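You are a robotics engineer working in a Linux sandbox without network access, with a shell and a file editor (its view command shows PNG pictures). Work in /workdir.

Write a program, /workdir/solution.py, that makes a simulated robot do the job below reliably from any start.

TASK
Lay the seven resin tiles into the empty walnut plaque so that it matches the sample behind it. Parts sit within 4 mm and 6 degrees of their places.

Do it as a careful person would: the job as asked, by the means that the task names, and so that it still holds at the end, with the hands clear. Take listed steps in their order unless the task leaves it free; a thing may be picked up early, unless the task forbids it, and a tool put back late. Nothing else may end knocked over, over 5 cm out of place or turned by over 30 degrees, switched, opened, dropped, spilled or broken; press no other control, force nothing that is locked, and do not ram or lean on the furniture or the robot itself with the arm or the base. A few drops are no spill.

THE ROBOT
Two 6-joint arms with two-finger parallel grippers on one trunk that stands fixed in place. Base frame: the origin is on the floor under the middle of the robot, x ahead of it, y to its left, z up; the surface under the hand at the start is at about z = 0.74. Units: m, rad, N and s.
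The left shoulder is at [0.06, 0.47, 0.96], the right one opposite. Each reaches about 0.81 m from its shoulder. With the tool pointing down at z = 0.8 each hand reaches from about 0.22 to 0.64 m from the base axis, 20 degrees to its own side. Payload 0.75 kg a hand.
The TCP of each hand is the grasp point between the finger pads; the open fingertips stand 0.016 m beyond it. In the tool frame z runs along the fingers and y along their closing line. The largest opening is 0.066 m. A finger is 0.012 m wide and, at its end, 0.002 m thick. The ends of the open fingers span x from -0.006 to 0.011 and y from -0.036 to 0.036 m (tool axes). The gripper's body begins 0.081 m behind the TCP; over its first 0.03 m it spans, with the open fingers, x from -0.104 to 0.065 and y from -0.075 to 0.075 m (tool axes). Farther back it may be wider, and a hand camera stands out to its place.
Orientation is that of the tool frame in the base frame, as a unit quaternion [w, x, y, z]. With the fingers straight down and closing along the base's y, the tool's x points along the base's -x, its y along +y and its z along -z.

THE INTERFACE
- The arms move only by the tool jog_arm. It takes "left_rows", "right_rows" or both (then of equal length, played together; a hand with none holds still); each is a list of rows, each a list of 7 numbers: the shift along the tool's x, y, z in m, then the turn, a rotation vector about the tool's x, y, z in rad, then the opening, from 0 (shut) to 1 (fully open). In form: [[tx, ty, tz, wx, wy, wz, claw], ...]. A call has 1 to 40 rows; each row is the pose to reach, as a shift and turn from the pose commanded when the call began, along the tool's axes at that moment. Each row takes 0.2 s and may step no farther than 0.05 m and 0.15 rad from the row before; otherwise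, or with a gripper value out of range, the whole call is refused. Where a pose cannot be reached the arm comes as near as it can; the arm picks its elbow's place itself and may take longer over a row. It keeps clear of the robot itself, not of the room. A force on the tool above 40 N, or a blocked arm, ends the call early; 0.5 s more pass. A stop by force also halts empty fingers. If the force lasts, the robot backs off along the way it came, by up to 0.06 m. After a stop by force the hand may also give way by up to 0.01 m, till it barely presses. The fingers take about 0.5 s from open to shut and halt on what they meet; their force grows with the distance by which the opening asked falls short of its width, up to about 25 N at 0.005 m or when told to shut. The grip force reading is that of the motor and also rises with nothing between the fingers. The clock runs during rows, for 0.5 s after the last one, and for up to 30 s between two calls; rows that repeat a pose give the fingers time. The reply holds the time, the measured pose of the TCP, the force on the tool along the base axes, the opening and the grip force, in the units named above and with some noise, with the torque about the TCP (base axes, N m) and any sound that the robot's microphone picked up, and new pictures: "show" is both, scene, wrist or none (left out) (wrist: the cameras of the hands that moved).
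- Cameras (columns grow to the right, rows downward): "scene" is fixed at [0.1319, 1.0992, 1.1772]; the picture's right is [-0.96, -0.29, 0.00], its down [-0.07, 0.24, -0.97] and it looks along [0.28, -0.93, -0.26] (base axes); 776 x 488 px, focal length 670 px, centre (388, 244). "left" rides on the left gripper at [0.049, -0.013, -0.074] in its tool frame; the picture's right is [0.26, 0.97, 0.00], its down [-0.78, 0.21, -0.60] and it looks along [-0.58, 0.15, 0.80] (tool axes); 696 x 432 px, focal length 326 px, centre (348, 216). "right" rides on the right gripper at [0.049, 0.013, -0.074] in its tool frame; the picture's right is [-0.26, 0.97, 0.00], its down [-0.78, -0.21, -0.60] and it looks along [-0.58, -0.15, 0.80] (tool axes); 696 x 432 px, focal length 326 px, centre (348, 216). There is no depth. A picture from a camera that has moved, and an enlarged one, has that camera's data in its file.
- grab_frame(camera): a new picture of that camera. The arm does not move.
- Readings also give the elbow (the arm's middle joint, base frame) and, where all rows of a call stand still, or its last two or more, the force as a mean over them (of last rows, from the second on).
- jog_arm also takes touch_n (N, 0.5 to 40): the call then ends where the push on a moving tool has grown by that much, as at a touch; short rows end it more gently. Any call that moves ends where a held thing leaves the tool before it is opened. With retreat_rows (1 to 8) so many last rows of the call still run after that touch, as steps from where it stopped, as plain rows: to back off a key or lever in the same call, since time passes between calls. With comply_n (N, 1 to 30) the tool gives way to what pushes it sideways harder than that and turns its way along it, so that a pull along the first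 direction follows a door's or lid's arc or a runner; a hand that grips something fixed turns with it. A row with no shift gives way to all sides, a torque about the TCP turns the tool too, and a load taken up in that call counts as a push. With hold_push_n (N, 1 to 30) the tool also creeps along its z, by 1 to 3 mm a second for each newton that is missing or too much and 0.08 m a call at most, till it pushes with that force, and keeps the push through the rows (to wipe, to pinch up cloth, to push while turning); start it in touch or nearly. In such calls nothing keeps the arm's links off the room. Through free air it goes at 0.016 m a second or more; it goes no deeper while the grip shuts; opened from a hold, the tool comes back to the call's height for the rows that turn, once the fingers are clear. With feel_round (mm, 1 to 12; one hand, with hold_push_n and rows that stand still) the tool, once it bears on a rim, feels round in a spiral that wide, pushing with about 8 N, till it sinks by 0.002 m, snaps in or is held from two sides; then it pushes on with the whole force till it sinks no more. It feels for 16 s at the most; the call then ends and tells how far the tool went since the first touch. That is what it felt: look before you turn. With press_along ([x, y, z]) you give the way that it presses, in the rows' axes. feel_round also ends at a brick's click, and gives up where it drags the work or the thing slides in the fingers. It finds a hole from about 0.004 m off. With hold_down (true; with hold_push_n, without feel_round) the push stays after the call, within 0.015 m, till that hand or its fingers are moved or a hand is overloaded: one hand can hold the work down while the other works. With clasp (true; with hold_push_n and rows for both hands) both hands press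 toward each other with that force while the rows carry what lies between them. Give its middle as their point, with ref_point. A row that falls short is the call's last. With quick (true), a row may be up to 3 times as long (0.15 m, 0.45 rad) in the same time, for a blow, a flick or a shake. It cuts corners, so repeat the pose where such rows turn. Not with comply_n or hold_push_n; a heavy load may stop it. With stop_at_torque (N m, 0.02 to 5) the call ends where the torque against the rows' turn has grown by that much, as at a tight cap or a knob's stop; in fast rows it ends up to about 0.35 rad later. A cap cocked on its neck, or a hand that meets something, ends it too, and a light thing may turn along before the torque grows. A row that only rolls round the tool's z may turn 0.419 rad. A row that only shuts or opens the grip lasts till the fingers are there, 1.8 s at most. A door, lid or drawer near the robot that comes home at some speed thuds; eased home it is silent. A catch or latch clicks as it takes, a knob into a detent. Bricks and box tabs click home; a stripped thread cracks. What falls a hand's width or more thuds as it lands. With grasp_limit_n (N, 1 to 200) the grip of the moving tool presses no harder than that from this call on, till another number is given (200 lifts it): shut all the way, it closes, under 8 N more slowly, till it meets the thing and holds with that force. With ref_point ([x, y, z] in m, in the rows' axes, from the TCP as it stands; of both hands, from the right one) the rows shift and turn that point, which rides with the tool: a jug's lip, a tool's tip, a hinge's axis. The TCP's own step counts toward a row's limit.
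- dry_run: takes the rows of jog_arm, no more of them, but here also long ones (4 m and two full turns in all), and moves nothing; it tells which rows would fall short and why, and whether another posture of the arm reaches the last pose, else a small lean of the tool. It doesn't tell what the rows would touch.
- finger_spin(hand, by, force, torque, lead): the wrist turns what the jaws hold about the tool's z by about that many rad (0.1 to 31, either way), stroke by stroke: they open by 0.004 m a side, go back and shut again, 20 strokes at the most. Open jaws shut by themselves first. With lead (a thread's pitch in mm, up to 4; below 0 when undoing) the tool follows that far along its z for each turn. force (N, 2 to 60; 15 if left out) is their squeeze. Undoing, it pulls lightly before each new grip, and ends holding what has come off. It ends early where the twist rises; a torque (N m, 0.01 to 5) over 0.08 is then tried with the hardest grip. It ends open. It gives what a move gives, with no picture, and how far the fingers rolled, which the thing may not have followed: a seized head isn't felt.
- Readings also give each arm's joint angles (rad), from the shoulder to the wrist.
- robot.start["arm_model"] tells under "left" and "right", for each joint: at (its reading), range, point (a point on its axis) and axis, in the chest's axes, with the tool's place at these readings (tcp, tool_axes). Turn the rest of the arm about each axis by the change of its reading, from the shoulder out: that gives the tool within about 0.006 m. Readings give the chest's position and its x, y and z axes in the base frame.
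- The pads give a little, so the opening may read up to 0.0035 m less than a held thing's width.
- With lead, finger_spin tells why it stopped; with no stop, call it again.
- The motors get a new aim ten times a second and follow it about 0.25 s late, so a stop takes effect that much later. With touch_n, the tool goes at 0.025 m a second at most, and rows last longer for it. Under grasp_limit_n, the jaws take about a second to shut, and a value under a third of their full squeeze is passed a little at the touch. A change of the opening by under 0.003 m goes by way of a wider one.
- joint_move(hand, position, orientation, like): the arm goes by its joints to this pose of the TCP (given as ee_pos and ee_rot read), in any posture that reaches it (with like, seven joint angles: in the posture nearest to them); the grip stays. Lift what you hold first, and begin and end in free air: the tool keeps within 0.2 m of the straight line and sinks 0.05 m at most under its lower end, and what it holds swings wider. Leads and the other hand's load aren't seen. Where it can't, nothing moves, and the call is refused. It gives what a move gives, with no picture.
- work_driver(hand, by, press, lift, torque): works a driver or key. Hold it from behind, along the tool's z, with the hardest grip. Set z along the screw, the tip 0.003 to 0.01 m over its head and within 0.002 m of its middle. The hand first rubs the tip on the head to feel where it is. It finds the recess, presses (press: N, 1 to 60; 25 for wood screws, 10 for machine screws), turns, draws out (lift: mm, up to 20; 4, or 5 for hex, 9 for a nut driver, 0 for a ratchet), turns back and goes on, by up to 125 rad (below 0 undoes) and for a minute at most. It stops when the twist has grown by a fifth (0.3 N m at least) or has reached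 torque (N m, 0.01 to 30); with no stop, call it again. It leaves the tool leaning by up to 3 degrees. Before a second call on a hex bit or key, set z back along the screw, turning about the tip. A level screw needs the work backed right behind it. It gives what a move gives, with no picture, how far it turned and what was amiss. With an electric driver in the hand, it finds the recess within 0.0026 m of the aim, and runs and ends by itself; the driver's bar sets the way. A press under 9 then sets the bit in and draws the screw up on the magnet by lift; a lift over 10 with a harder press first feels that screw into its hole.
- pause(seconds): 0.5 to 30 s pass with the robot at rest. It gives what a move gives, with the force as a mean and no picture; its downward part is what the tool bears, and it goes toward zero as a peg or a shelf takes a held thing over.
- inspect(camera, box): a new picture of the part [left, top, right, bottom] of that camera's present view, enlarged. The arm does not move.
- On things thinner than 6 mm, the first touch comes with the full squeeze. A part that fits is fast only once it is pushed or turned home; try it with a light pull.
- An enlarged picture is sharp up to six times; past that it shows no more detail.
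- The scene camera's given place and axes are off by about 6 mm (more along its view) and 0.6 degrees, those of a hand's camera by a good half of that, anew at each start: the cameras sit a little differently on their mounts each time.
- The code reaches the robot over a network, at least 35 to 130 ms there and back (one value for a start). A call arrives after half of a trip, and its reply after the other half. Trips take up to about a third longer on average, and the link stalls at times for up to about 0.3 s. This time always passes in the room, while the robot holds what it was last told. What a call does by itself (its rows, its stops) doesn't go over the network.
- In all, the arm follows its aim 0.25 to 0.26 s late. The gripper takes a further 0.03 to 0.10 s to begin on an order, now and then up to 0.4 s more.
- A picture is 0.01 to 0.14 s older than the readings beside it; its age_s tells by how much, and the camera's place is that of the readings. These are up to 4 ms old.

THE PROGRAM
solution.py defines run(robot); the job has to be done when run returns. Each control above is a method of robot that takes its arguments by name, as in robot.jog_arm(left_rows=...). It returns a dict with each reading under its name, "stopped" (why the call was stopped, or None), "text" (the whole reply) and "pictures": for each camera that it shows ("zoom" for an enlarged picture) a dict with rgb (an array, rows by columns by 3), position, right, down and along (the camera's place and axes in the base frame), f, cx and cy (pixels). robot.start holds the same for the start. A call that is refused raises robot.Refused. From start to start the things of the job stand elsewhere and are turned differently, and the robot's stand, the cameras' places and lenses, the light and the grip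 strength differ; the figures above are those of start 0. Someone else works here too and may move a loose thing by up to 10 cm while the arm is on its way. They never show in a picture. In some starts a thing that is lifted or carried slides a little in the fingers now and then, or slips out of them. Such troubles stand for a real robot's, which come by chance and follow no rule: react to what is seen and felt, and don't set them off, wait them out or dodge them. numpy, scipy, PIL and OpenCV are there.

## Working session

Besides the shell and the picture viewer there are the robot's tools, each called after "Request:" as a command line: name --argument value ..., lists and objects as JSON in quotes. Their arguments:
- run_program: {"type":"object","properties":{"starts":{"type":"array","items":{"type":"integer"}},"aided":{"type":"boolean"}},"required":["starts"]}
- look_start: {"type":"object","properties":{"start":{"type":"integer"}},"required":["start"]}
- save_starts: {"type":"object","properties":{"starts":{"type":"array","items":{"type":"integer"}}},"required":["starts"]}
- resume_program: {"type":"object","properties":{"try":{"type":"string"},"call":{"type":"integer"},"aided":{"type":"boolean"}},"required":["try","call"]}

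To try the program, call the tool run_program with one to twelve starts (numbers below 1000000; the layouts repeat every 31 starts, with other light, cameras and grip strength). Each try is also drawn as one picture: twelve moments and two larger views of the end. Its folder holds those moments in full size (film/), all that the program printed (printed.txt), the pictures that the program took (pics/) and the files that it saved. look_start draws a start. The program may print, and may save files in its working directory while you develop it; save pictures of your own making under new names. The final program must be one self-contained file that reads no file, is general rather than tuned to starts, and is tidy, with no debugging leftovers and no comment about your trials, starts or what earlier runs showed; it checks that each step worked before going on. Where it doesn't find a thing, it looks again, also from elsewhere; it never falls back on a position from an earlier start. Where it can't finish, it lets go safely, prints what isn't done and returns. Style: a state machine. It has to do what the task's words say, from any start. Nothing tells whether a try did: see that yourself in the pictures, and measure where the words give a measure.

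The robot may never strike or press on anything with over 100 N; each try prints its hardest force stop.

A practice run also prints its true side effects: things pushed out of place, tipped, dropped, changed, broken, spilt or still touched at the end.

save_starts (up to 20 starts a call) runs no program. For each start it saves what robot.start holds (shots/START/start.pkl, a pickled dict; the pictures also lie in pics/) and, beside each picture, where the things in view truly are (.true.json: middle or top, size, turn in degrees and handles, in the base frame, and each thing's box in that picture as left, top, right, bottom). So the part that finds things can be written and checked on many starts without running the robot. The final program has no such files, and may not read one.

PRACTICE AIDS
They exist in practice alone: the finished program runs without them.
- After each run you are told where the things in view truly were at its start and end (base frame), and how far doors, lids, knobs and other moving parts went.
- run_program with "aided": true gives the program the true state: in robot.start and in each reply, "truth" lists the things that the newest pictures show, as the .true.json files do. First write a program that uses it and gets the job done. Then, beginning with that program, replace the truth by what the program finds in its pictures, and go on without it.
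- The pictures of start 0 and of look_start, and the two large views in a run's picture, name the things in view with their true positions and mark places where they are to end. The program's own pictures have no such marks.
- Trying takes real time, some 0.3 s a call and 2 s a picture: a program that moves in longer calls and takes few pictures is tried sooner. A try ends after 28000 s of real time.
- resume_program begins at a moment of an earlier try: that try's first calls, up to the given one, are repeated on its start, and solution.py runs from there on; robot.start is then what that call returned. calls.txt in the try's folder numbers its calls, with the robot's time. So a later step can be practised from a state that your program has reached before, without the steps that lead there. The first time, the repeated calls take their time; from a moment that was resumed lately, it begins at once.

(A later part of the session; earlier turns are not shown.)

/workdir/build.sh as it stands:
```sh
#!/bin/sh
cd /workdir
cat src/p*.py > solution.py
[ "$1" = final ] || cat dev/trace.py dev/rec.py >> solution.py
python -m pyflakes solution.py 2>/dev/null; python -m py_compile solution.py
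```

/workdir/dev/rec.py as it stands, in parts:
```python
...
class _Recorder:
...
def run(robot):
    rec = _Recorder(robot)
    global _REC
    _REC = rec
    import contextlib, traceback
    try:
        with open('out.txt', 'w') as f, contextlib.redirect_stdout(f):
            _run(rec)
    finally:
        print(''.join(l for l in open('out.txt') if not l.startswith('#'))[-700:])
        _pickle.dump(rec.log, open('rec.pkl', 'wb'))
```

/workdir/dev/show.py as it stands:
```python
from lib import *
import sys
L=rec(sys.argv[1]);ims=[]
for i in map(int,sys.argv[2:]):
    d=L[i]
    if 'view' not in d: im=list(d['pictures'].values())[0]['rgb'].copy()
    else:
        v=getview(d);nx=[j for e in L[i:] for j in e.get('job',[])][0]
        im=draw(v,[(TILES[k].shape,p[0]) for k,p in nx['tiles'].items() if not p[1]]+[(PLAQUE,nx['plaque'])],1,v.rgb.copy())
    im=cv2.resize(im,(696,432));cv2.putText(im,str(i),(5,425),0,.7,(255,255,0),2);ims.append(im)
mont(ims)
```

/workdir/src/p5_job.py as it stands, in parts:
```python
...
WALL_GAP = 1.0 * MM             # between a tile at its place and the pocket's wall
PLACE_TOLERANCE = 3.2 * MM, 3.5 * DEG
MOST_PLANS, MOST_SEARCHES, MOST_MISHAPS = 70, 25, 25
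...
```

Request:
run_program --starts '[95,96,98,99,100,102,103,104,105,107,108,110]' --aided true

```text
start 95: the program ran to its end; ended at 681 s after 287 calls; force stops 0; side effects: none; picture: runs/015_start95/film.png
truly, at the start (base frame, m): green inlay tile middle [0.458, 0.189, 0.758], turned -60.0 degrees; pink inlay tile middle [0.486, 0.289, 0.758], turned -165.0 degrees; orange inlay tile middle [0.57, 0.193, 0.758], turned -25.0 degrees; white inlay tile middle [0.599, 0.299, 0.758], turned -149.0 degrees; teal inlay tile middle [0.468, -0.205, 0.758], turned -170.0 degrees; purple inlay tile middle [0.526, -0.379, 0.758], turned 89.0 degrees; blue inlay tile middle [0.601, -0.208, 0.758], turned -28.0 degrees; empty walnut plaque middle [0.532, -0.01, 0.758], turned -90.0 degrees
truly, at the end (base frame, m): green inlay tile middle [0.561, -0.063, 0.771], turned -90.0 degrees; pink inlay tile middle [0.504, -0.02, 0.771], turned -91.0 degrees; orange inlay tile middle [0.51, -0.069, 0.771], turned -90.0 degrees; white inlay tile middle [0.533, -0.013, 0.771], turned -90.0 degrees; teal inlay tile middle [0.555, 0.046, 0.771], turned -90.0 degrees; purple inlay tile middle [0.561, -0.015, 0.771], turned -90.0 degrees; blue inlay tile middle [0.509, 0.046, 0.771], turned -90.0 degrees
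All seven tiles are in place.

start 96: the program ran to its end; ended at 642 s after 274 calls; force stops 0; side effects: none; picture: runs/015_start96/film.png
truly, at the start (base frame, m): green inlay tile middle [0.458, 0.189, 0.758], turned -60.0 degrees; pink inlay tile middle [0.486, 0.289, 0.758], turned -165.0 degrees; orange inlay tile middle [0.57, 0.193, 0.758], turned -25.0 degrees; white inlay tile middle [0.592, 0.293, 0.758], turned -60.0 degrees; teal inlay tile middle [0.468, -0.205, 0.758], turned -170.0 degrees; purple inlay tile middle [0.531, -0.396, 0.754], turned 11.0 degrees; blue inlay tile middle [0.587, -0.219, 0.758], turned -55.0 degrees; empty walnut plaque middle [0.532, -0.01, 0.758], turned -90.0 degrees; inlay work board middle [0.672, -0.01, 0.748], turned -90.0 degrees; finished sample middle [0.772, -0.01, 0.846], turned -90.0 degrees
truly, at the end (base frame, m): green inlay tile middle [0.56, -0.063, 0.771], turned -90.0 degrees; pink inlay tile middle [0.503, -0.02, 0.771], turned -90.0 degrees; orange inlay tile middle [0.51, -0.069, 0.771], turned -90.0 degrees; white inlay tile middle [0.53, -0.014, 0.771], turned -90.0 degrees; teal inlay tile middle [0.553, 0.046, 0.771], turned -91.0 degrees; purple inlay tile middle [0.561, -0.013, 0.771], turned -90.0 degrees; blue inlay tile middle [0.508, 0.046, 0.771], turned -90.0 degrees
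All seven tiles are in place.

start 98: the program ran to its end; ended at 744 s after 322 calls; force stops 0; side effects: none; picture: runs/015_start98/film.png
truly, at the start (base frame, m): green inlay tile middle [0.458, 0.189, 0.758], turned -60.0 degrees; pink inlay tile middle [0.486, 0.289, 0.758], turned -165.0 degrees; orange inlay tile middle [0.572, 0.164, 0.758], turned 10.0 degrees; white inlay tile middle [0.598, 0.283, 0.758], turned -50.0 degrees; teal inlay tile middle [0.468, -0.205, 0.758], turned -170.0 degrees; purple inlay tile middle [0.503, -0.319, 0.758], turned -40.0 degrees; blue inlay tile middle [0.588, -0.194, 0.758], turned -51.0 degrees; empty walnut plaque middle [0.532, -0.01, 0.758], turned -90.0 degrees; inlay work board middle [0.672, -0.01, 0.748], turned -90.0 degrees
truly, at the end (base frame, m): green inlay tile middle [0.561, -0.063, 0.771], turned -90.0 degrees; pink inlay tile middle [0.503, -0.018, 0.771], turned -90.0 degrees; orange inlay tile middle [0.51, -0.069, 0.771], turned -90.0 degrees; white inlay tile middle [0.533, -0.013, 0.771], turned -90.0 degrees; teal inlay tile middle [0.554, 0.046, 0.771], turned -91.0 degrees; purple inlay tile middle [0.561, -0.012, 0.771], turned -90.0 degrees; blue inlay tile middle [0.508, 0.046, 0.771], turned -90.0 degrees
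All seven tiles are in place.

start 99: the program ran to its end; ended at 769 s after 332 calls; force stops 0; side effects: none; picture: runs/015_start99/film.png
truly, at the start (base frame, m): green inlay tile middle [0.453, 0.173, 0.758], turned 117.0 degrees; pink inlay tile middle [0.486, 0.289, 0.758], turned -165.0 degrees; orange inlay tile middle [0.57, 0.193, 0.758], turned -25.0 degrees; white inlay tile middle [0.598, 0.283, 0.758], turned -50.0 degrees; teal inlay tile middle [0.468, -0.205, 0.758], turned -170.0 degrees; purple inlay tile middle [0.505, -0.332, 0.758], turned 88.0 degrees; blue inlay tile middle [0.565, -0.183, 0.758], turned 118.0 degrees; empty walnut plaque middle [0.532, -0.01, 0.758], turned -90.0 degrees
truly, at the end (base frame, m): green inlay tile middle [0.561, -0.064, 0.771], turned -89.0 degrees; pink inlay tile middle [0.504, -0.02, 0.771], turned -90.0 degrees; orange inlay tile middle [0.511, -0.07, 0.771], turned -90.0 degrees; white inlay tile middle [0.533, -0.013, 0.771], turned -90.0 degrees; teal inlay tile middle [0.555, 0.046, 0.771], turned -90.0 degrees; purple inlay tile middle [0.562, -0.012, 0.771], turned -90.0 degrees; blue inlay tile middle [0.509, 0.046, 0.771], turned -90.0 degrees
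All seven tiles are in place.

start 100: the program ran to its end; ended at 632 s after 276 calls; force stops 0; side effects: none; picture: runs/015_start100/film.png
truly, at the start (base frame, m): green inlay tile middle [0.458, 0.189, 0.758], turned -60.0 degrees; pink inlay tile middle [0.486, 0.289, 0.758], turned -165.0 degrees; orange inlay tile middle [0.57, 0.193, 0.758], turned -25.0 degrees; white inlay tile middle [0.582, 0.307, 0.758], turned -14.0 degrees; teal inlay tile middle [0.468, -0.205, 0.758], turned -170.0 degrees; purple inlay tile middle [0.503, -0.32, 0.758], turned -40.0 degrees; blue inlay tile middle [0.587, -0.219, 0.758], turned -55.0 degrees; empty walnut plaque middle [0.532, -0.01, 0.758], turned -90.0 degrees; inlay work board middle [0.672, -0.01, 0.748], turned -90.0 degrees
truly, at the end (base frame, m): green inlay tile middle [0.561, -0.063, 0.771], turned -90.0 degrees; pink inlay tile middle [0.504, -0.019, 0.771], turned -90.0 degrees; orange inlay tile middle [0.511, -0.069, 0.771], turned -90.0 degrees; white inlay tile middle [0.531, -0.014, 0.771], turned -90.0 degrees; teal inlay tile middle [0.555, 0.046, 0.771], turned -91.0 degrees; purple inlay tile middle [0.561, -0.014, 0.771], turned -90.0 degrees; blue inlay tile middle [0.509, 0.046, 0.771], turned -90.0 degrees
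A move ended early: stopped in row 10 (left hand): the held thing left the tool; the commanded pose is now the measured one
All seven tiles are in place.

start 102: the program ran to its end; ended at 876 s after 379 calls; force stops 0; side effects: none; picture: runs/015_start102/film.png
truly, at the start (base frame, m): green inlay tile middle [0.458, 0.189, 0.758], turned -60.0 degrees; pink inlay tile middle [0.486, 0.289, 0.758], turned -165.0 degrees; orange inlay tile middle [0.57, 0.193, 0.758], turned -25.0 degrees; white inlay tile middle [0.598, 0.283, 0.758], turned -50.0 degrees; teal inlay tile middle [0.468, -0.205, 0.758], turned -170.0 degrees; purple inlay tile middle [0.503, -0.319, 0.758], turned -40.0 degrees; blue inlay tile middle [0.588, -0.185, 0.758], turned 173.0 degrees; empty walnut plaque middle [0.532, -0.01, 0.758], turned -90.0 degrees
truly, at the end (base frame, m): green inlay tile middle [0.561, -0.063, 0.771], turned -90.0 degrees; pink inlay tile middle [0.503, -0.018, 0.771], turned -90.0 degrees; orange inlay tile middle [0.511, -0.069, 0.771], turned -90.0 degrees; white inlay tile middle [0.532, -0.013, 0.771], turned -90.0 degrees; teal inlay tile middle [0.555, 0.047, 0.771], turned -90.0 degrees; purple inlay tile middle [0.561, -0.015, 0.771], turned -90.0 degrees; blue inlay tile middle [0.509, 0.046, 0.771], turned -90.0 degrees
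A move ended early: stopped in row 8 (right hand): the held thing left the tool; the commanded pose is now the measured one
A move ended early: stopped in row 9 (right hand): the held thing left the tool; the commanded pose is now the measured one
A move ended early: stopped in row 15 (right hand): the held thing left the tool; the commanded pose is now the measured one
A move ended early: stopped in row 11 (left hand): the held thing left the tool; the commanded pose is now the measured one
All seven tiles are in place.

start 103: the program ran to its end; ended at 674 s after 291 calls; force stops 0; side effects: none; picture: runs/015_start103/film.png
truly, at the start (base frame, m): green inlay tile middle [0.458, 0.239, 0.758], turned -60.0 degrees; pink inlay tile middle [0.486, 0.339, 0.758], turned -165.0 degrees; orange inlay tile middle [0.591, 0.232, 0.758], turned -72.0 degrees; white inlay tile middle [0.598, 0.333, 0.758], turned -50.0 degrees; teal inlay tile middle [0.468, -0.155, 0.758], turned -170.0 degrees; purple inlay tile middle [0.531, -0.303, 0.758], turned 68.0 degrees; blue inlay tile middle [0.587, -0.169, 0.758], turned -55.0 degrees; empty walnut plaque middle [0.532, 0.04, 0.758], turned -90.0 degrees; inlay work board middle [0.672, 0.04, 0.748], turned -90.0 degrees; finished sample middle [0.772, 0.04, 0.846], turned -90.0 degrees
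truly, at the end (base frame, m): green inlay tile middle [0.56, -0.013, 0.771], turned -90.0 degrees; pink inlay tile middle [0.503, 0.031, 0.771], turned -90.0 degrees; orange inlay tile middle [0.51, -0.02, 0.771], turned -90.0 degrees; white inlay tile middle [0.531, 0.036, 0.771], turned -89.0 degrees; teal inlay tile middle [0.555, 0.096, 0.771], turned -90.0 degrees; purple inlay tile middle [0.561, 0.038, 0.771], turned -90.0 degrees; blue inlay tile middle [0.508, 0.096, 0.771], turned -90.0 degrees
All seven tiles are in place.

start 104: the program ran to its end; ended at 671 s after 294 calls; force stops 0; side effects: none; picture: runs/015_start104/film.png
truly, at the start (base frame, m): green inlay tile middle [0.458, 0.189, 0.758], turned -60.0 degrees; pink inlay tile middle [0.486, 0.289, 0.758], turned -165.0 degrees; orange inlay tile middle [0.558, 0.185, 0.758], turned 40.0 degrees; white inlay tile middle [0.598, 0.283, 0.758], turned -50.0 degrees; teal inlay tile middle [0.468, -0.205, 0.758], turned -170.0 degrees; purple inlay tile middle [0.484, -0.45, 0.749], turned 99.0 degrees; blue inlay tile middle [0.587, -0.219, 0.758], turned -55.0 degrees; empty walnut plaque middle [0.532, -0.01, 0.758], turned -90.0 degrees; inlay work board middle [0.672, -0.01, 0.748], turned -90.0 degrees
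truly, at the end (base frame, m): green inlay tile middle [0.56, -0.063, 0.771], turned -90.0 degrees; pink inlay tile middle [0.503, -0.02, 0.771], turned -90.0 degrees; orange inlay tile middle [0.511, -0.069, 0.771], turned -90.0 degrees; white inlay tile middle [0.533, -0.014, 0.771], turned -90.0 degrees; teal inlay tile middle [0.555, 0.046, 0.771], turned -90.0 degrees; purple inlay tile middle [0.562, -0.012, 0.771], turned -90.0 degrees; blue inlay tile middle [0.509, 0.046, 0.771], turned -90.0 degrees
All seven tiles are in place.

start 105: the program ran to its end; ended at 718 s after 307 calls; force stops 0; side effects: none; picture: runs/015_start105/film.png
truly, at the start (base frame, m): green inlay tile middle [0.458, 0.239, 0.758], turned -60.0 degrees; pink inlay tile middle [0.486, 0.339, 0.758], turned -165.0 degrees; orange inlay tile middle [0.577, 0.213, 0.758], turned 25.0 degrees; white inlay tile middle [0.594, 0.353, 0.758], turned -6.0 degrees; teal inlay tile middle [0.468, -0.155, 0.758], turned -170.0 degrees; purple inlay tile middle [0.503, -0.27, 0.758], turned -40.0 degrees; blue inlay tile middle [0.604, -0.17, 0.758], turned -49.0 degrees; empty walnut plaque middle [0.532, 0.04, 0.758], turned -90.0 degrees
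truly, at the end (base frame, m): green inlay tile middle [0.561, -0.014, 0.771], turned -90.0 degrees; pink inlay tile middle [0.503, 0.029, 0.771], turned -90.0 degrees; orange inlay tile middle [0.511, -0.02, 0.771], turned -90.0 degrees; white inlay tile middle [0.532, 0.035, 0.771], turned -90.0 degrees; teal inlay tile middle [0.555, 0.096, 0.771], turned -90.0 degrees; purple inlay tile middle [0.561, 0.037, 0.771], turned -90.0 degrees; blue inlay tile middle [0.508, 0.095, 0.771], turned -90.0 degrees
All seven tiles are in place.

start 107: the program ran to its end; ended at 716 s after 308 calls; force stops 0; side effects: none; picture: runs/015_start107/film.png
truly, at the start (base frame, m): green inlay tile middle [0.458, 0.189, 0.758], turned -60.0 degrees; pink inlay tile middle [0.486, 0.289, 0.758], turned -165.0 degrees; orange inlay tile middle [0.57, 0.193, 0.758], turned -25.0 degrees; white inlay tile middle [0.598, 0.283, 0.758], turned -50.0 degrees; teal inlay tile middle [0.468, -0.205, 0.758], turned -170.0 degrees; purple inlay tile middle [0.49, -0.347, 0.758], turned 14.0 degrees; blue inlay tile middle [0.575, -0.177, 0.758], turned 35.0 degrees; empty walnut plaque middle [0.532, -0.01, 0.758], turned -90.0 degrees; inlay work board middle [0.672, -0.01, 0.748], turned -90.0 degrees
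truly, at the end (base frame, m): green inlay tile middle [0.558, -0.064, 0.771], turned -90.0 degrees; pink inlay tile middle [0.503, -0.02, 0.771], turned -90.0 degrees; orange inlay tile middle [0.51, -0.07, 0.771], turned -90.0 degrees; white inlay tile middle [0.531, -0.014, 0.771], turned -90.0 degrees; teal inlay tile middle [0.554, 0.046, 0.771], turned -90.0 degrees; purple inlay tile middle [0.561, -0.014, 0.771], turned -90.0 degrees; blue inlay tile middle [0.508, 0.046, 0.771], turned -90.0 degrees
All seven tiles are in place.

start 108: the program ran to its end; ended at 654 s after 283 calls; force stops 0; side effects: none; picture: runs/015_start108/film.png
truly, at the start (base frame, m): green inlay tile middle [0.458, 0.139, 0.758], turned -60.0 degrees; pink inlay tile middle [0.486, 0.239, 0.758], turned -165.0 degrees; orange inlay tile middle [0.574, 0.112, 0.758], turned 140.0 degrees; white inlay tile middle [0.583, 0.224, 0.758], turned -175.0 degrees; teal inlay tile middle [0.468, -0.255, 0.758], turned -170.0 degrees; purple inlay tile middle [0.497, -0.395, 0.758], turned 2.0 degrees; blue inlay tile middle [0.582, -0.261, 0.758], turned 134.0 degrees; empty walnut plaque middle [0.532, -0.06, 0.758], turned -90.0 degrees; inlay work board middle [0.672, -0.06, 0.748], turned -90.0 degrees
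truly, at the end (base frame, m): green inlay tile middle [0.561, -0.113, 0.771], turned -90.0 degrees; pink inlay tile middle [0.504, -0.07, 0.771], turned -90.0 degrees; orange inlay tile middle [0.512, -0.119, 0.771], turned -90.0 degrees; white inlay tile middle [0.532, -0.061, 0.771], turned -90.0 degrees; teal inlay tile middle [0.554, -0.003, 0.771], turned -90.0 degrees; purple inlay tile middle [0.562, -0.062, 0.771], turned -90.0 degrees; blue inlay tile middle [0.509, -0.003, 0.771], turned -90.0 degrees
All seven tiles are in place.

start 110: the program ran to its end; ended at 728 s after 312 calls; force stops 0; side effects: none; picture: runs/015_start110/film.png
truly, at the start (base frame, m): green inlay tile middle [0.458, 0.189, 0.758], turned -60.0 degrees; pink inlay tile middle [0.486, 0.289, 0.758], turned -165.0 degrees; orange inlay tile middle [0.57, 0.193, 0.758], turned -25.0 degrees; white inlay tile middle [0.596, 0.295, 0.758], turned -156.0 degrees; teal inlay tile middle [0.468, -0.205, 0.758], turned -170.0 degrees; purple inlay tile middle [0.51, -0.35, 0.758], turned -108.0 degrees; blue inlay tile middle [0.588, -0.208, 0.758], turned -144.0 degrees; empty walnut plaque middle [0.532, -0.01, 0.758], turned -90.0 degrees
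truly, at the end (base frame, m): green inlay tile middle [0.558, -0.063, 0.771], turned -90.0 degrees; pink inlay tile middle [0.504, -0.02, 0.771], turned -90.0 degrees; orange inlay tile middle [0.51, -0.069, 0.771], turned -90.0 degrees; white inlay tile middle [0.531, -0.013, 0.771], turned -90.0 degrees; teal inlay tile middle [0.555, 0.047, 0.771], turned -90.0 degrees; purple inlay tile middle [0.561, -0.013, 0.771], turned -90.0 degrees; blue inlay tile middle [0.508, 0.047, 0.771], turned -90.0 degrees
All seven tiles are in place.
```

```bash
cd /workdir; ls runs/015_start108/film; for s in runs/015_*; do echo $s $(grep -c "plan>approach" $s/out.txt) legs $(grep -c "seated True" $s/out.txt) nudges $(grep -c "UP" $s/out.txt) up $(grep -c "insert>release" $s/out.txt) insfail $(grep -c "grasp>withdraw\|grasp>release\|lift>release" $s/out.txt) graspfail $(grep -c "approach>search\|withdraw>search\|inspect>search" $s/out.txt) lost; grep inspect $s/out.txt | tail -1 | cut -d' ' -f4-; done
```

```text
00_0s.png
01_28s.png
02_55s.png
03_94s.png
04_121s.png
05_156s.png
06_202s.png
07_257s.png
08_320s.png
09_440s.png
10_544s.png
11_654s.png
runs/015_start100 11 legs 0 nudges 0 up 0 insfail 0 graspfail 0 lost
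bl(-0.5,1.3,-0.1) or(-0.7,-0.6,0.1) te(0.4,1.0,-1.2) gr(1.0,-0.4,-0.1) pi(-0.6,-0.4,0.0) pu(1.0,-0.1,0.1) wh(-0.8,-0.4,-0.4)
runs/015_start102 17 legs 1 nudges 2 up 0 insfail 0 graspfail 0 lost
bl(0.0,1.0,-0.1) or(-0.7,-1.1,0.4) te(1.1,1.0,0.1) gr(0.8,-1.4,0.1) pi(-0.9,0.1,-0.0) pu(0.8,-2.2,-0.0) wh(-0.1,0.0,-0.1)
runs/015_start103 13 legs 1 nudges 0 up 0 insfail 0 graspfail 0 lost
bl(-1.5,1.2,0.0) or(-1.0,-1.1,-0.1) te(0.7,1.2,-0.0) gr(0.4,-0.5,0.2) pi(-1.3,-0.6,0.1) pu(0.6,1.6,-0.3) wh(-0.9,-0.2,0.8)
runs/015_start104 12 legs 1 nudges 0 up 0 insfail 0 graspfail 0 lost
bl(-0.7,1.2,0.1) or(-0.9,-1.4,0.2) te(0.9,1.0,-0.1) gr(-0.4,-1.4,0.2) pi(-1.0,-2.0,-0.1) pu(1.1,1.5,0.1) wh(0.4,-0.3,0.1)
runs/015_start105 13 legs 2 nudges 0 up 0 insfail 0 graspfail 0 lost
bl(-0.8,1.3,-0.2) or(-0.7,-1.0,0.1) te(1.1,1.4,-0.1) gr(0.7,-0.6,-0.1) pi(-0.9,-1.5,0.0) pu(1.2,1.0,0.5) wh(0.2,-1.2,0.3)
runs/015_start107 13 legs 1 nudges 0 up 0 insfail 0 graspfail 0 lost
bl(-0.9,1.1,-0.1) or(-0.9,-1.2,0.1) te(0.5,1.0,-0.0) gr(-1.6,-1.1,0.1) pi(-1.0,-1.3,-0.1) pu(0.9,-1.0,-0.5) wh(-0.5,-0.8,-0.1)
runs/015_start108 11 legs 1 nudges 0 up 0 insfail 0 graspfail 0 lost
bl(-0.9,1.1,0.3) or(0.6,-1.1,0.2) te(-0.5,1.1,0.2) gr(1.0,-1.1,0.3) pi(-0.8,-1.7,-0.1) pu(1.6,1.0,0.2) wh(-0.8,1.5,0.3)
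runs/015_start110 15 legs 1 nudges 0 up 0 insfail 0 graspfail 0 lost
bl(-1.2,1.3,-0.0) or(-1.0,-0.9,-0.1) te(0.6,1.4,0.1) gr(-1.6,-0.2,-0.1) pi(-0.7,-1.5,-0.1) pu(1.2,0.6,1.0) wh(-0.8,-0.2,0.3)
runs/015_start95 13 legs 0 nudges 0 up 0 insfail 0 graspfail 0 lost
bl(-1.1,1.4,0.1) or(-1.0,-0.9,0.2) te(0.7,1.2,0.0) gr(0.9,-0.6,0.6) pi(-0.3,-1.0,-1.0) pu(1.0,-1.6,0.3) wh(1.0,0.2,0.3)
runs/015_start96 12 legs 0 nudges 0 up 0 insfail 1 graspfail 0 lost
bl(-0.2,1.3,-0.1) or(-0.7,-0.8,0.3) te(-0.4,0.9,-0.5) gr(1.1,-0.6,0.5) pi(-1.0,-1.0,0.1) pu(1.1,1.0,0.5) wh(-1.4,-0.5,-0.0)
runs/015_start98 14 legs 0 nudges 0 up 0 insfail 0 graspfail 0 lost
bl(-0.2,1.2,-0.2) or(-0.7,-1.3,0.1) te(0.6,0.8,-0.8) gr(1.0,-1.5,-0.0) pi(-0.9,-0.4,-0.2) pu(0.9,0.8,0.4) wh(1.0,0.5,-0.0)
runs/015_start99 15 legs 2 nudges 0 up 0 insfail 0 graspfail 0 lost
bl(-0.9,1.0,0.1) or(-0.7,-1.3,0.2) te(0.7,1.0,-0.1) gr(0.5,-0.9,1.3) pi(-0.7,-1.6,0.0) pu(1.3,1.5,0.2) wh(0.2,0.8,-0.1)
```

View /workdir/runs/015_start108/film.png

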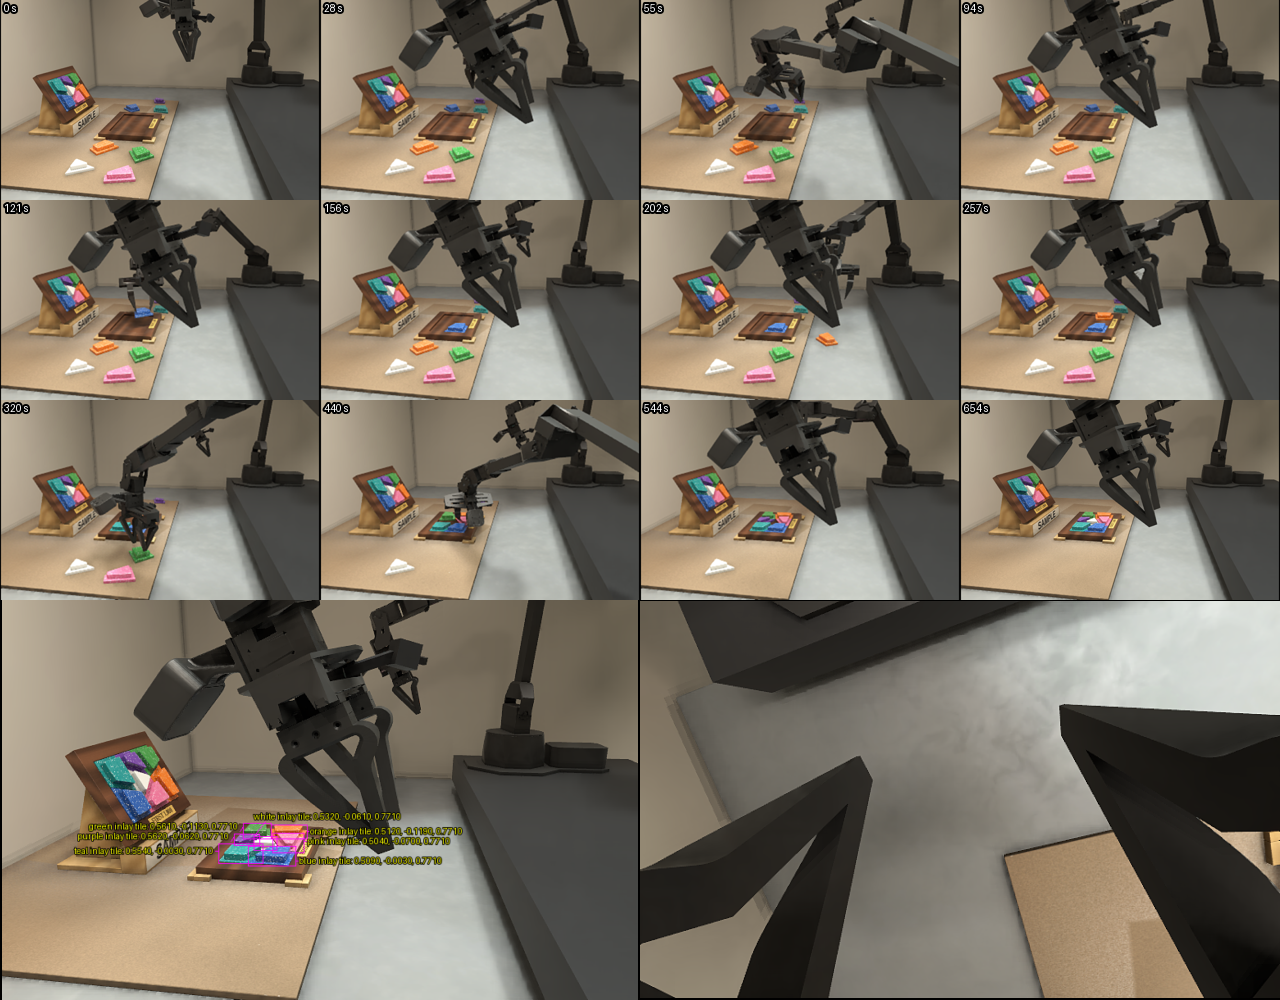

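```bash
cd /workdir; cp -r src dev/src_015; grep -B3 -A5 "grasp>withdraw\|grasp>release\|lift>release" runs/015_start96/out.txt | cut -c1-150; echo; grep -v "release>\|withdraw>\|put_down>\|slide>\|grasp>lift" runs/015_start102/out.txt | cut -c1-140 | sed -n 5,90p; echo; grep -h "insert>" runs/015*/out.txt | awk '{split(substr($1,2),a,"-"); printf "%d ", a[2]-a[1]+1}'
```

```text
#27-31 100s search>plan lost []
#32-31 100s plan>approach == blue right FINAL c4.5 h69 l30 w43.9 room 4.0 seated False
#32-33 106s approach>grasp at 580.3 -200.9 748.8 -0.2 -0.1 35.6 tilt 0
#34-38 116s grasp>withdraw
#39-40 121s withdraw>plan
#41-40 121s plan>approach == blue right FINAL c5.7 h69 l36 w43.9 room 4.0 seated False
#41-41 124s approach>grasp at 580.5 -201.2 749.6 -0.2 -0.1 35.9 tilt 0
#42-44 130s grasp>lift gap 43.5 held 0.3 0.8 -0.3 0.3 0.1 0.1
#45-45 132s lift>carry gap 43.5 held 0.1 1.0 -0.7 0.3 0.4 -0.3

#31-30 94s plan>approach == blue right FINAL c6.2 h69 l36 w43.9 room 4.1 seated False
#31-32 103s approach>grasp at 589.6 -181.2 748.6 -0.1 0.1 -98.9 tilt 0
#36-36 111s lift>carry gap 43.7 held -0.1 0.2 0.3 -0.2 0.4 -0.0
#37-40 123s carry>insert gap 43.7 held -0.2 -0.0 0.4 0.1 0.3 0.0
#41-44 131s insert>slide rel -0.3 -0.8 0.6 -0.3 0.1 0.0
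#51-55 153s inspect>plan bl(-0.4,0.6,-0.2)
#56-55 153s plan>approach == orange left stop c7.0 h-170 l12 w31.8 room 4.1 seated False
#56-58 162s approach>grasp at 581.6 188.6 750.0 -0.0 0.0 63.6 tilt 0
#64-64 173s lift>carry gap 31.7 held 0.3 0.3 -0.3 0.1 0.2 -0.2
#65-66 178s carry>put_down gap 31.3 held 1.3 0.2 -0.8 0.7 -1.4 1.7
#74-73 192s plan>approach == orange right FINAL c3.4 h-0 l12 w31.9 room 4.1 seated False
#74-78 207s approach>grasp at 351.8 -6.7 740.9 0.1 0.2 30.1 tilt 0
#82-82 215s lift>carry gap 31.4 held -0.1 0.1 -0.6 0.1 -0.1 -0.3
#83-83 218s carry>insert gap 31.4 held -0.2 0.1 -0.6 0.3 0.1 -0.4
#84-86 225s insert>slide rel 0.9 0.1 1.3 0.0 -0.2 -0.1
#92-96 244s inspect>plan bl(-0.6,0.6,-0.1) or(-0.8,-1.1,0.2)
#97-96 244s plan>approach == teal right stop c7.1 h0 l-0 w43.4 room 2.8 seated False
#97-98 249s approach>grasp at 469.7 -208.5 747.5 0.0 -0.0 -81.5 tilt 0
#102-102 257s lift>carry gap 43.4 held 0.7 0.2 0.1 -0.1 0.3 -0.3
#103-103 261s carry>put_down gap 43.4 held 0.6 0.2 0.3 0.0 -0.4 -0.6
#111-110 274s plan>approach == teal left FINAL c4.1 h0 l36 w43.4 room 2.8 seated False
#111-115 292s approach>grasp at 349.1 -143.5 739.7 0.1 0.2 -59.3 tilt 0
#120-120 302s lift>carry gap 42.9 held -1.8 -0.1 -1.7 -0.1 -0.5 -0.0
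#121-122 306s carry>insert gap 42.9 held -2.0 0.0 -1.5 -0.2 -0.5 0.1
#123-128 318s insert>slide rel 1.2 -0.3 2.1 -0.1 -0.3 0.0
#135-139 339s inspect>plan bl(-0.5,1.0,-0.3) or(-0.9,-0.7,0.2) te(1.1,0.7,-0.2)
#140-139 339s plan>approach == green left stop c7.3 h-168 l-0 w43.2 room 2.7 seated False
#140-140 344s approach>grasp at 472.6 191.0 748.3 0.1 0.1 28.5 tilt 0
#145-145 353s lift>carry gap 43.1 held 0.3 0.0 1.3 -0.0 -0.6 -0.0
#146-146 357s carry>put_down gap 43.1 held 0.1 0.1 1.7 0.1 -0.7 0.1
#154-153 370s plan>approach == green right FINAL c3.9 h12 l24 w43.2 room 2.7 seated False
#154-158 385s approach>grasp at 352.6 67.4 739.9 0.4 -0.1 29.6 tilt 0
A move ended early: stopped in row 8 (right hand): the held thing left the tool; the commanded pose is now the measured one
#163-164 398s recover>search
#165-169 413s search>plan lost []
#170-169 413s plan>approach == green right FINAL c4.2 h-0 l24 w43.2 room 2.7 seated False
#170-174 428s approach>grasp at 361.8 74.3 739.6 -0.0 -0.0 33.5 tilt 0
#179-179 438s lift>carry gap 42.8 held 0.0 0.1 0.9 0.1 -0.2 0.1
A move ended early: stopped in row 9 (right hand): the held thing left the tool; the commanded pose is now the measured one
#181-182 443s recover>search
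#183-189 463s search>plan lost []
#190-189 463s plan>approach == green right FINAL c7.0 h12 l39 w43.2 room 2.7 seated False
#190-192 473s approach>grasp at 406.8 79.2 747.2 -10.7 -9.1 78.6 tilt 13
#197-197 483s lift>carry gap 42.2 held 1.4 -0.0 -1.1 -0.8 -0.6 0.8
A move ended early: stopped in row 15 (right hand): the held thing left the tool; the commanded pose is now the measured one
#201-202 497s recover>search
#203-204 503s search>inspect lost []
#205-208 509s inspect>plan bl(-0.5,0.5,0.1) or(-0.7,-1.2,0.3) te(0.9,0.4,-0.1) gr(UP 18.6,14.9,5.0,-3.8,-8.3,48.0)
#209-208 509s plan>approach == green right FINAL c8.1 h180 l-24 w43.2 room 2.6 seated False
#209-209 513s approach>grasp at 586.5 -52.3 767.0 -3.7 -8.3 46.3 tilt 9
#214-214 523s lift>carry gap 42.6 held -0.5 -0.1 0.2 -0.0 -0.1 -0.3
#215-215 526s carry>insert gap 42.6 held -0.6 -0.2 0.3 -0.0 0.0 -0.4
#216-219 534s insert>slide rel 0.3 0.0 1.6 -0.1 -0.1 0.2
#227-230 555s inspect>plan bl(-0.5,0.5,0.1) or(-0.6,-1.3,0.3) te(1.0,0.4,-0.1) gr(0.9,-0.2,1.0)
#231-230 555s plan>approach == pink left FINAL c5.4 h-62 l30 w34.7 room 1.5 seated False
#231-232 563s approach>grasp at 498.6 299.4 749.4 0.5 -2.4 -76.5 tilt 2
#238-238 574s lift>carry gap 34.8 held -0.0 -0.7 -0.1 -0.2 0.1 0.4
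A move ended early: stopped in row 11 (left hand): the held thing left the tool; the commanded pose is now the measured one
#240-241 580s recover>search
#242-243 586s search>plan lost []
#244-243 586s plan>approach == pink left FINAL c6.5 h-62 l24 w34.7 room 1.5 seated False
#244-245 593s approach>grasp at 491.5 234.0 749.0 1.9 -1.3 -62.2 tilt 2
#249-249 601s lift>carry gap 34.6 held -0.3 0.3 -0.2 -0.4 -0.1 0.1
#250-251 606s carry>insert gap 34.6 held -0.4 0.6 -0.3 -0.6 -0.4 0.2
#252-255 614s insert>slide rel 0.9 -0.4 1.8 -0.1 -0.1 -0.1
#261-265 634s inspect>plan bl(-0.6,1.3,-0.3) or(-0.9,-1.0,0.3) te(0.8,1.0,-0.2) gr(0.9,0.6,1.1) pi(-0.7,-0.1,0.2)
#266-265 634s plan>approach == green right FINAL c4.8 h90 l36 w36.7 room 2.4 seated True
#266-268 644s approach>grasp at 568.8 -66.1 761.6 -0.1 -0.1 -0.5 tilt 0
#269-274 654s grasp>slide gap 36.2 held -0.0 -1.0 -1.9 -0.2 0.0 0.1
#281-285 675s inspect>plan bl(-0.1,0.6,-0.3) or(UP -0.2,-0.8,2.2,4.3,-0.8,-0.1) te(1.1,0.3,0.0) gr(0.1,-0.8,-1.0) pi(-0.4,-0.4,0.0)
#286-285 675s plan>approach == orange right FINAL c3.4 h10 l6 w31.8 room 1.0 seated False
#286-287 682s approach>grasp at 510.8 -71.4 764.2 4.3 -0.9 -1.7 tilt 4
#294-294 695s lift>carry gap 31.4 held 0.1 -0.8 -1.1 -2.7 1.7 -0.2
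#295-295 697s carry>insert gap 31.4 held 0.2 -0.8 -0.8 -2.9 1.8 -0.1
#296-298 703s insert>slide rel 0.2 0.4 2.3 0.2 -0.1 -0.0
#304-308 722s inspect>plan bl(-0.1,0.8,-0.2) or(-0.5,-0.7,0.7) te(1.0,0.4,0.2) gr(0.9,-0.4,-0.3) pi(-0.4,0.2,0.5)
#309-308 722s plan>approach == purple right FINAL c4.2 h62 l30 w26.4 room 1.4 seated False
#309-310 728s approach>grasp at 502.3 -309.9 745.4 0.2 -0.2 48.8 tilt 0
#317-317 742s lift>carry gap 26.7 held -0.1 -0.4 1.2 0.9 1.1 -2.4
#318-319 746s carry>insert gap 26.1 held -1.0 -1.5 1.0 0.4 0.4 -0.3
#320-323 754s insert>slide rel -1.6 1.2 0.7 0.2 0.4 0.4
#331-335 777s inspect>plan bl(-0.3,0.4,-0.3) or(-0.8,-0.9,0.4) te(1.0,1.0,0.3) gr(0.8,-1.2,-0.0) pi(-0.4,0.1,0.3) pu(0.4,-1.9,0.3)
#336-335 777s plan>approach == white left stop c6.6 h62 l-0 w32.2 room 1.5 seated False
#336-338 787s approach>grasp at 605.5 291.2 749.8 0.7 -0.6 38.6 tilt 1
#345-345 800s lift>carry gap 32.2 held 0.1 0.1 0.7 -0.7 0.4 0.0
#346-347 805s carry>put_down gap 32.2 held 0.2 0.5 -2.0 0.5 -0.1 0.1

4 4 4 4 7 6 4 4 3 6 4 4 3 4 3 5 6 3 3 6 5 3 3 3 6 3 3 5 4 3 3 3 6 8 5 3 5 4 3 3 4 5 7 4 5 4 3 6 3 4 6 4 4 4 4 6 4 3 3 4 3 6 3 3 3 3 3 3 6 4 8 3 3 6 3 3 5 4 7 4 4 3 6 4 6 
```

```bash
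cd /workdir; for f in runs/01[345]*/out.txt; do awk -v f=$f '/plan>approach/{p=$0} /grasp>lift/{g=$0;l=""} /lift>carry/{l=$0} /left the tool/{print f; print "  " p; print "  " g; print "  " l}' $f; done | cut -c1-120; cd dev; python show.py 015_start102 179 197 214 238
```

```text
runs/014_start13/out.txt
  #32-31 99s plan>approach == blue right FINAL c3.8 h0 l30 w43.4 room 4.1 seated False
  #34-37 114s grasp>lift gap 42.6 held -0.3 -0.0 -0.6 0.2 -0.1 0.3
  #38-38 117s lift>carry gap 42.6 held -0.4 0.2 -0.4 0.2 -0.5 -0.1
runs/014_start13/out.txt
  #225-224 0s plan>approach == pink left FINAL c6.9 h-62 l36 w34.7 room 1.9 seated False
  #228-233 569s grasp>lift gap 34.4 held 0.1 -0.1 0.3 -0.0 0.1 -0.8
  
runs/014_start16/out.txt
  #158-157 359s plan>approach == green right FINAL c3.9 h12 l18 w43.2 room 2.2 seated False
  #163-165 380s grasp>lift gap 42.4 held 0.6 0.1 0.8 0.1 -0.2 0.0
  #166-166 382s lift>carry gap 42.4 held 0.6 0.2 1.0 0.1 -0.0 0.7
runs/015_start100/out.txt
  #143-142 334s plan>approach == green left stop c7.7 h-168 l-0 w43.2 room 2.7 seated False
  #144-148 347s grasp>lift gap 42.9 held -0.2 -0.0 -0.7 -0.1 0.0 0.1
  #149-149 350s lift>carry gap 42.9 held -0.7 0.1 0.0 0.1 0.0 -0.1
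runs/015_start102/out.txt
  #154-153 370s plan>approach == green right FINAL c3.9 h12 l24 w43.2 room 2.7 seated False
  #159-161 392s grasp>lift gap 42.7 held 0.8 0.2 -0.1 -0.0 -0.3 0.2
  
runs/015_start102/out.txt
  #170-169 413s plan>approach == green right FINAL c4.2 h-0 l24 w43.2 room 2.7 seated False
  #175-178 436s grasp>lift gap 42.8 held 0.4 -0.0 -0.0 -0.2 -0.1 -0.0
  #179-179 438s lift>carry gap 42.8 held 0.0 0.1 0.9 0.1 -0.2 0.1
runs/015_start102/out.txt
  #190-189 463s plan>approach == green right FINAL c7.0 h12 l39 w43.2 room 2.7 seated False
  #193-196 481s grasp>lift gap 42.2 held 0.8 0.2 -0.6 -0.0 -0.0 -0.1
  #197-197 483s lift>carry gap 42.2 held 1.4 -0.0 -1.1 -0.8 -0.6 0.8
runs/015_start102/out.txt
  #231-230 555s plan>approach == pink left FINAL c5.4 h-62 l30 w34.7 room 1.5 seated False
  #233-237 572s grasp>lift gap 34.8 held 0.4 -0.7 -0.3 -0.0 -0.2 0.2
  #238-238 574s lift>carry gap 34.8 held -0.0 -0.7 -0.1 -0.2 0.1 0.4
```

View /tmp/a.png

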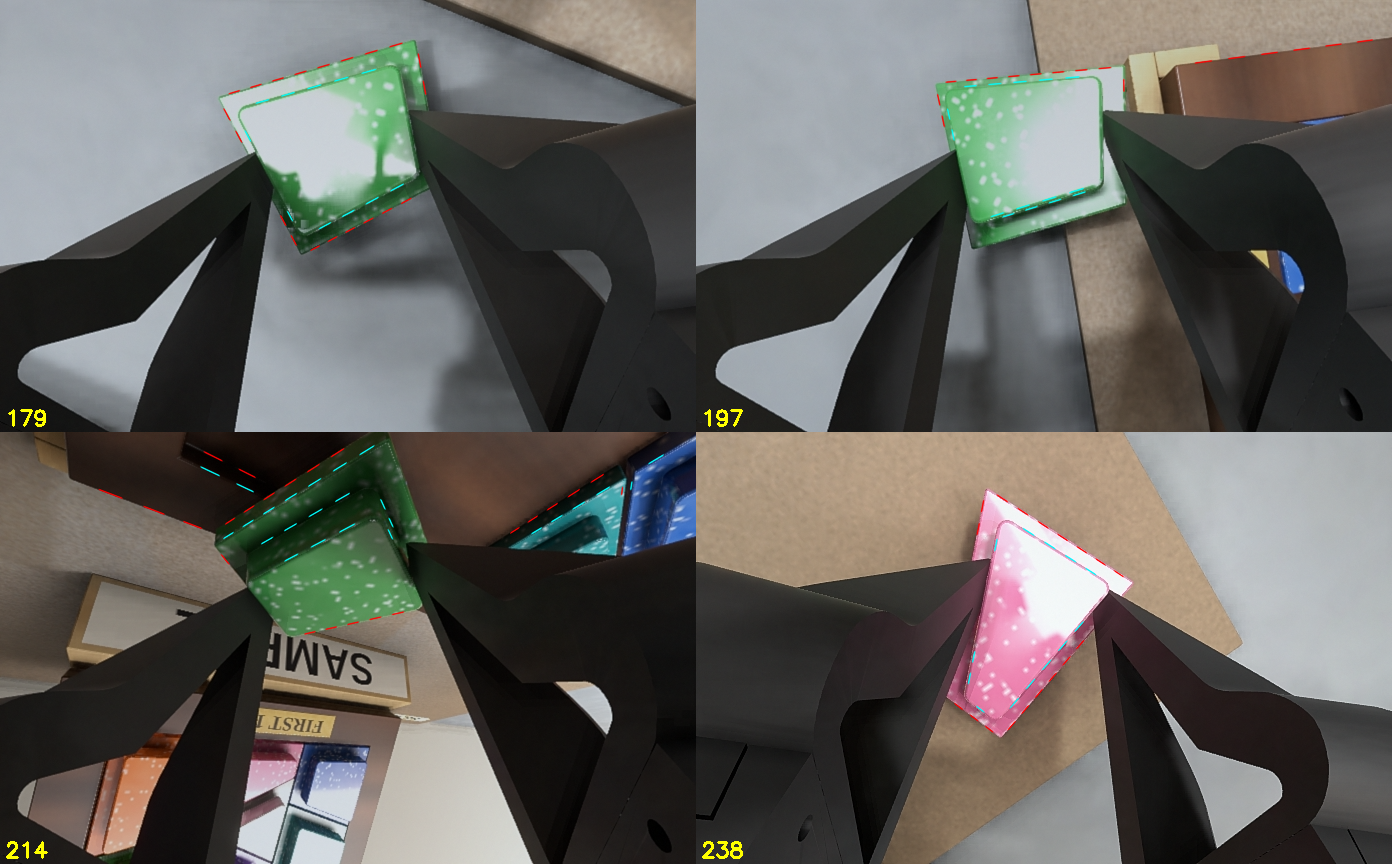

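```bash
cd /workdir; cat > dev/drop.py <<'E'


import sys as _sys
_getattr = _Recorder.__getattr__


def _dropping(self, name):
    call = _getattr(self, name)
    if name != 'jog_arm': return call
    if '_rng' not in self.__dict__: self._rng = np.random.default_rng(int(abs(self.start['left_ee_pos'][0]) * 1e5))

    def f(**args):
        key = [k for k in args if k.endswith('_rows')][0]
        rows = args[key]
        fr, names = _sys._getframe(), []
        while fr: names.append(fr.f_code.co_name); fr = fr.f_back
        gap = [d for d in self.log if 'time_s' in d][-1][key[:-5] + '_finger_gap']
        if 'carry' in names and gap > .015 and self._rng.random() < .33:
            k = int(self._rng.integers(len(rows)))
            rows = rows + [rows[-1]] * 4
            args[key] = rows[:k] + [r[:6] + [min((gap + .006) / .066, 1)] for r in rows[k:k + 3]] + [rows[k + 2]] * 4
            reply = call(**args)
            reply['stopped'] = 'D'
            return reply
        return call(**args)
    return f


_Recorder.__getattr__ = _dropping
E
sed -i 's/^PLACE_TOLERANCE = 3.2/PLACE_TOLERANCE = 2.8/' src/p5_job.py
sed -i "s/print(''.join(l for l in open('out.txt') if not l.startswith('#'))\[-700:\])/print(''.join(l for l in open('out.txt') if not l.startswith(('#', 'A move')))[-500:])/" dev/rec.py
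./build.sh; cat dev/drop.py >> solution.py
```

```text
(no output)
```

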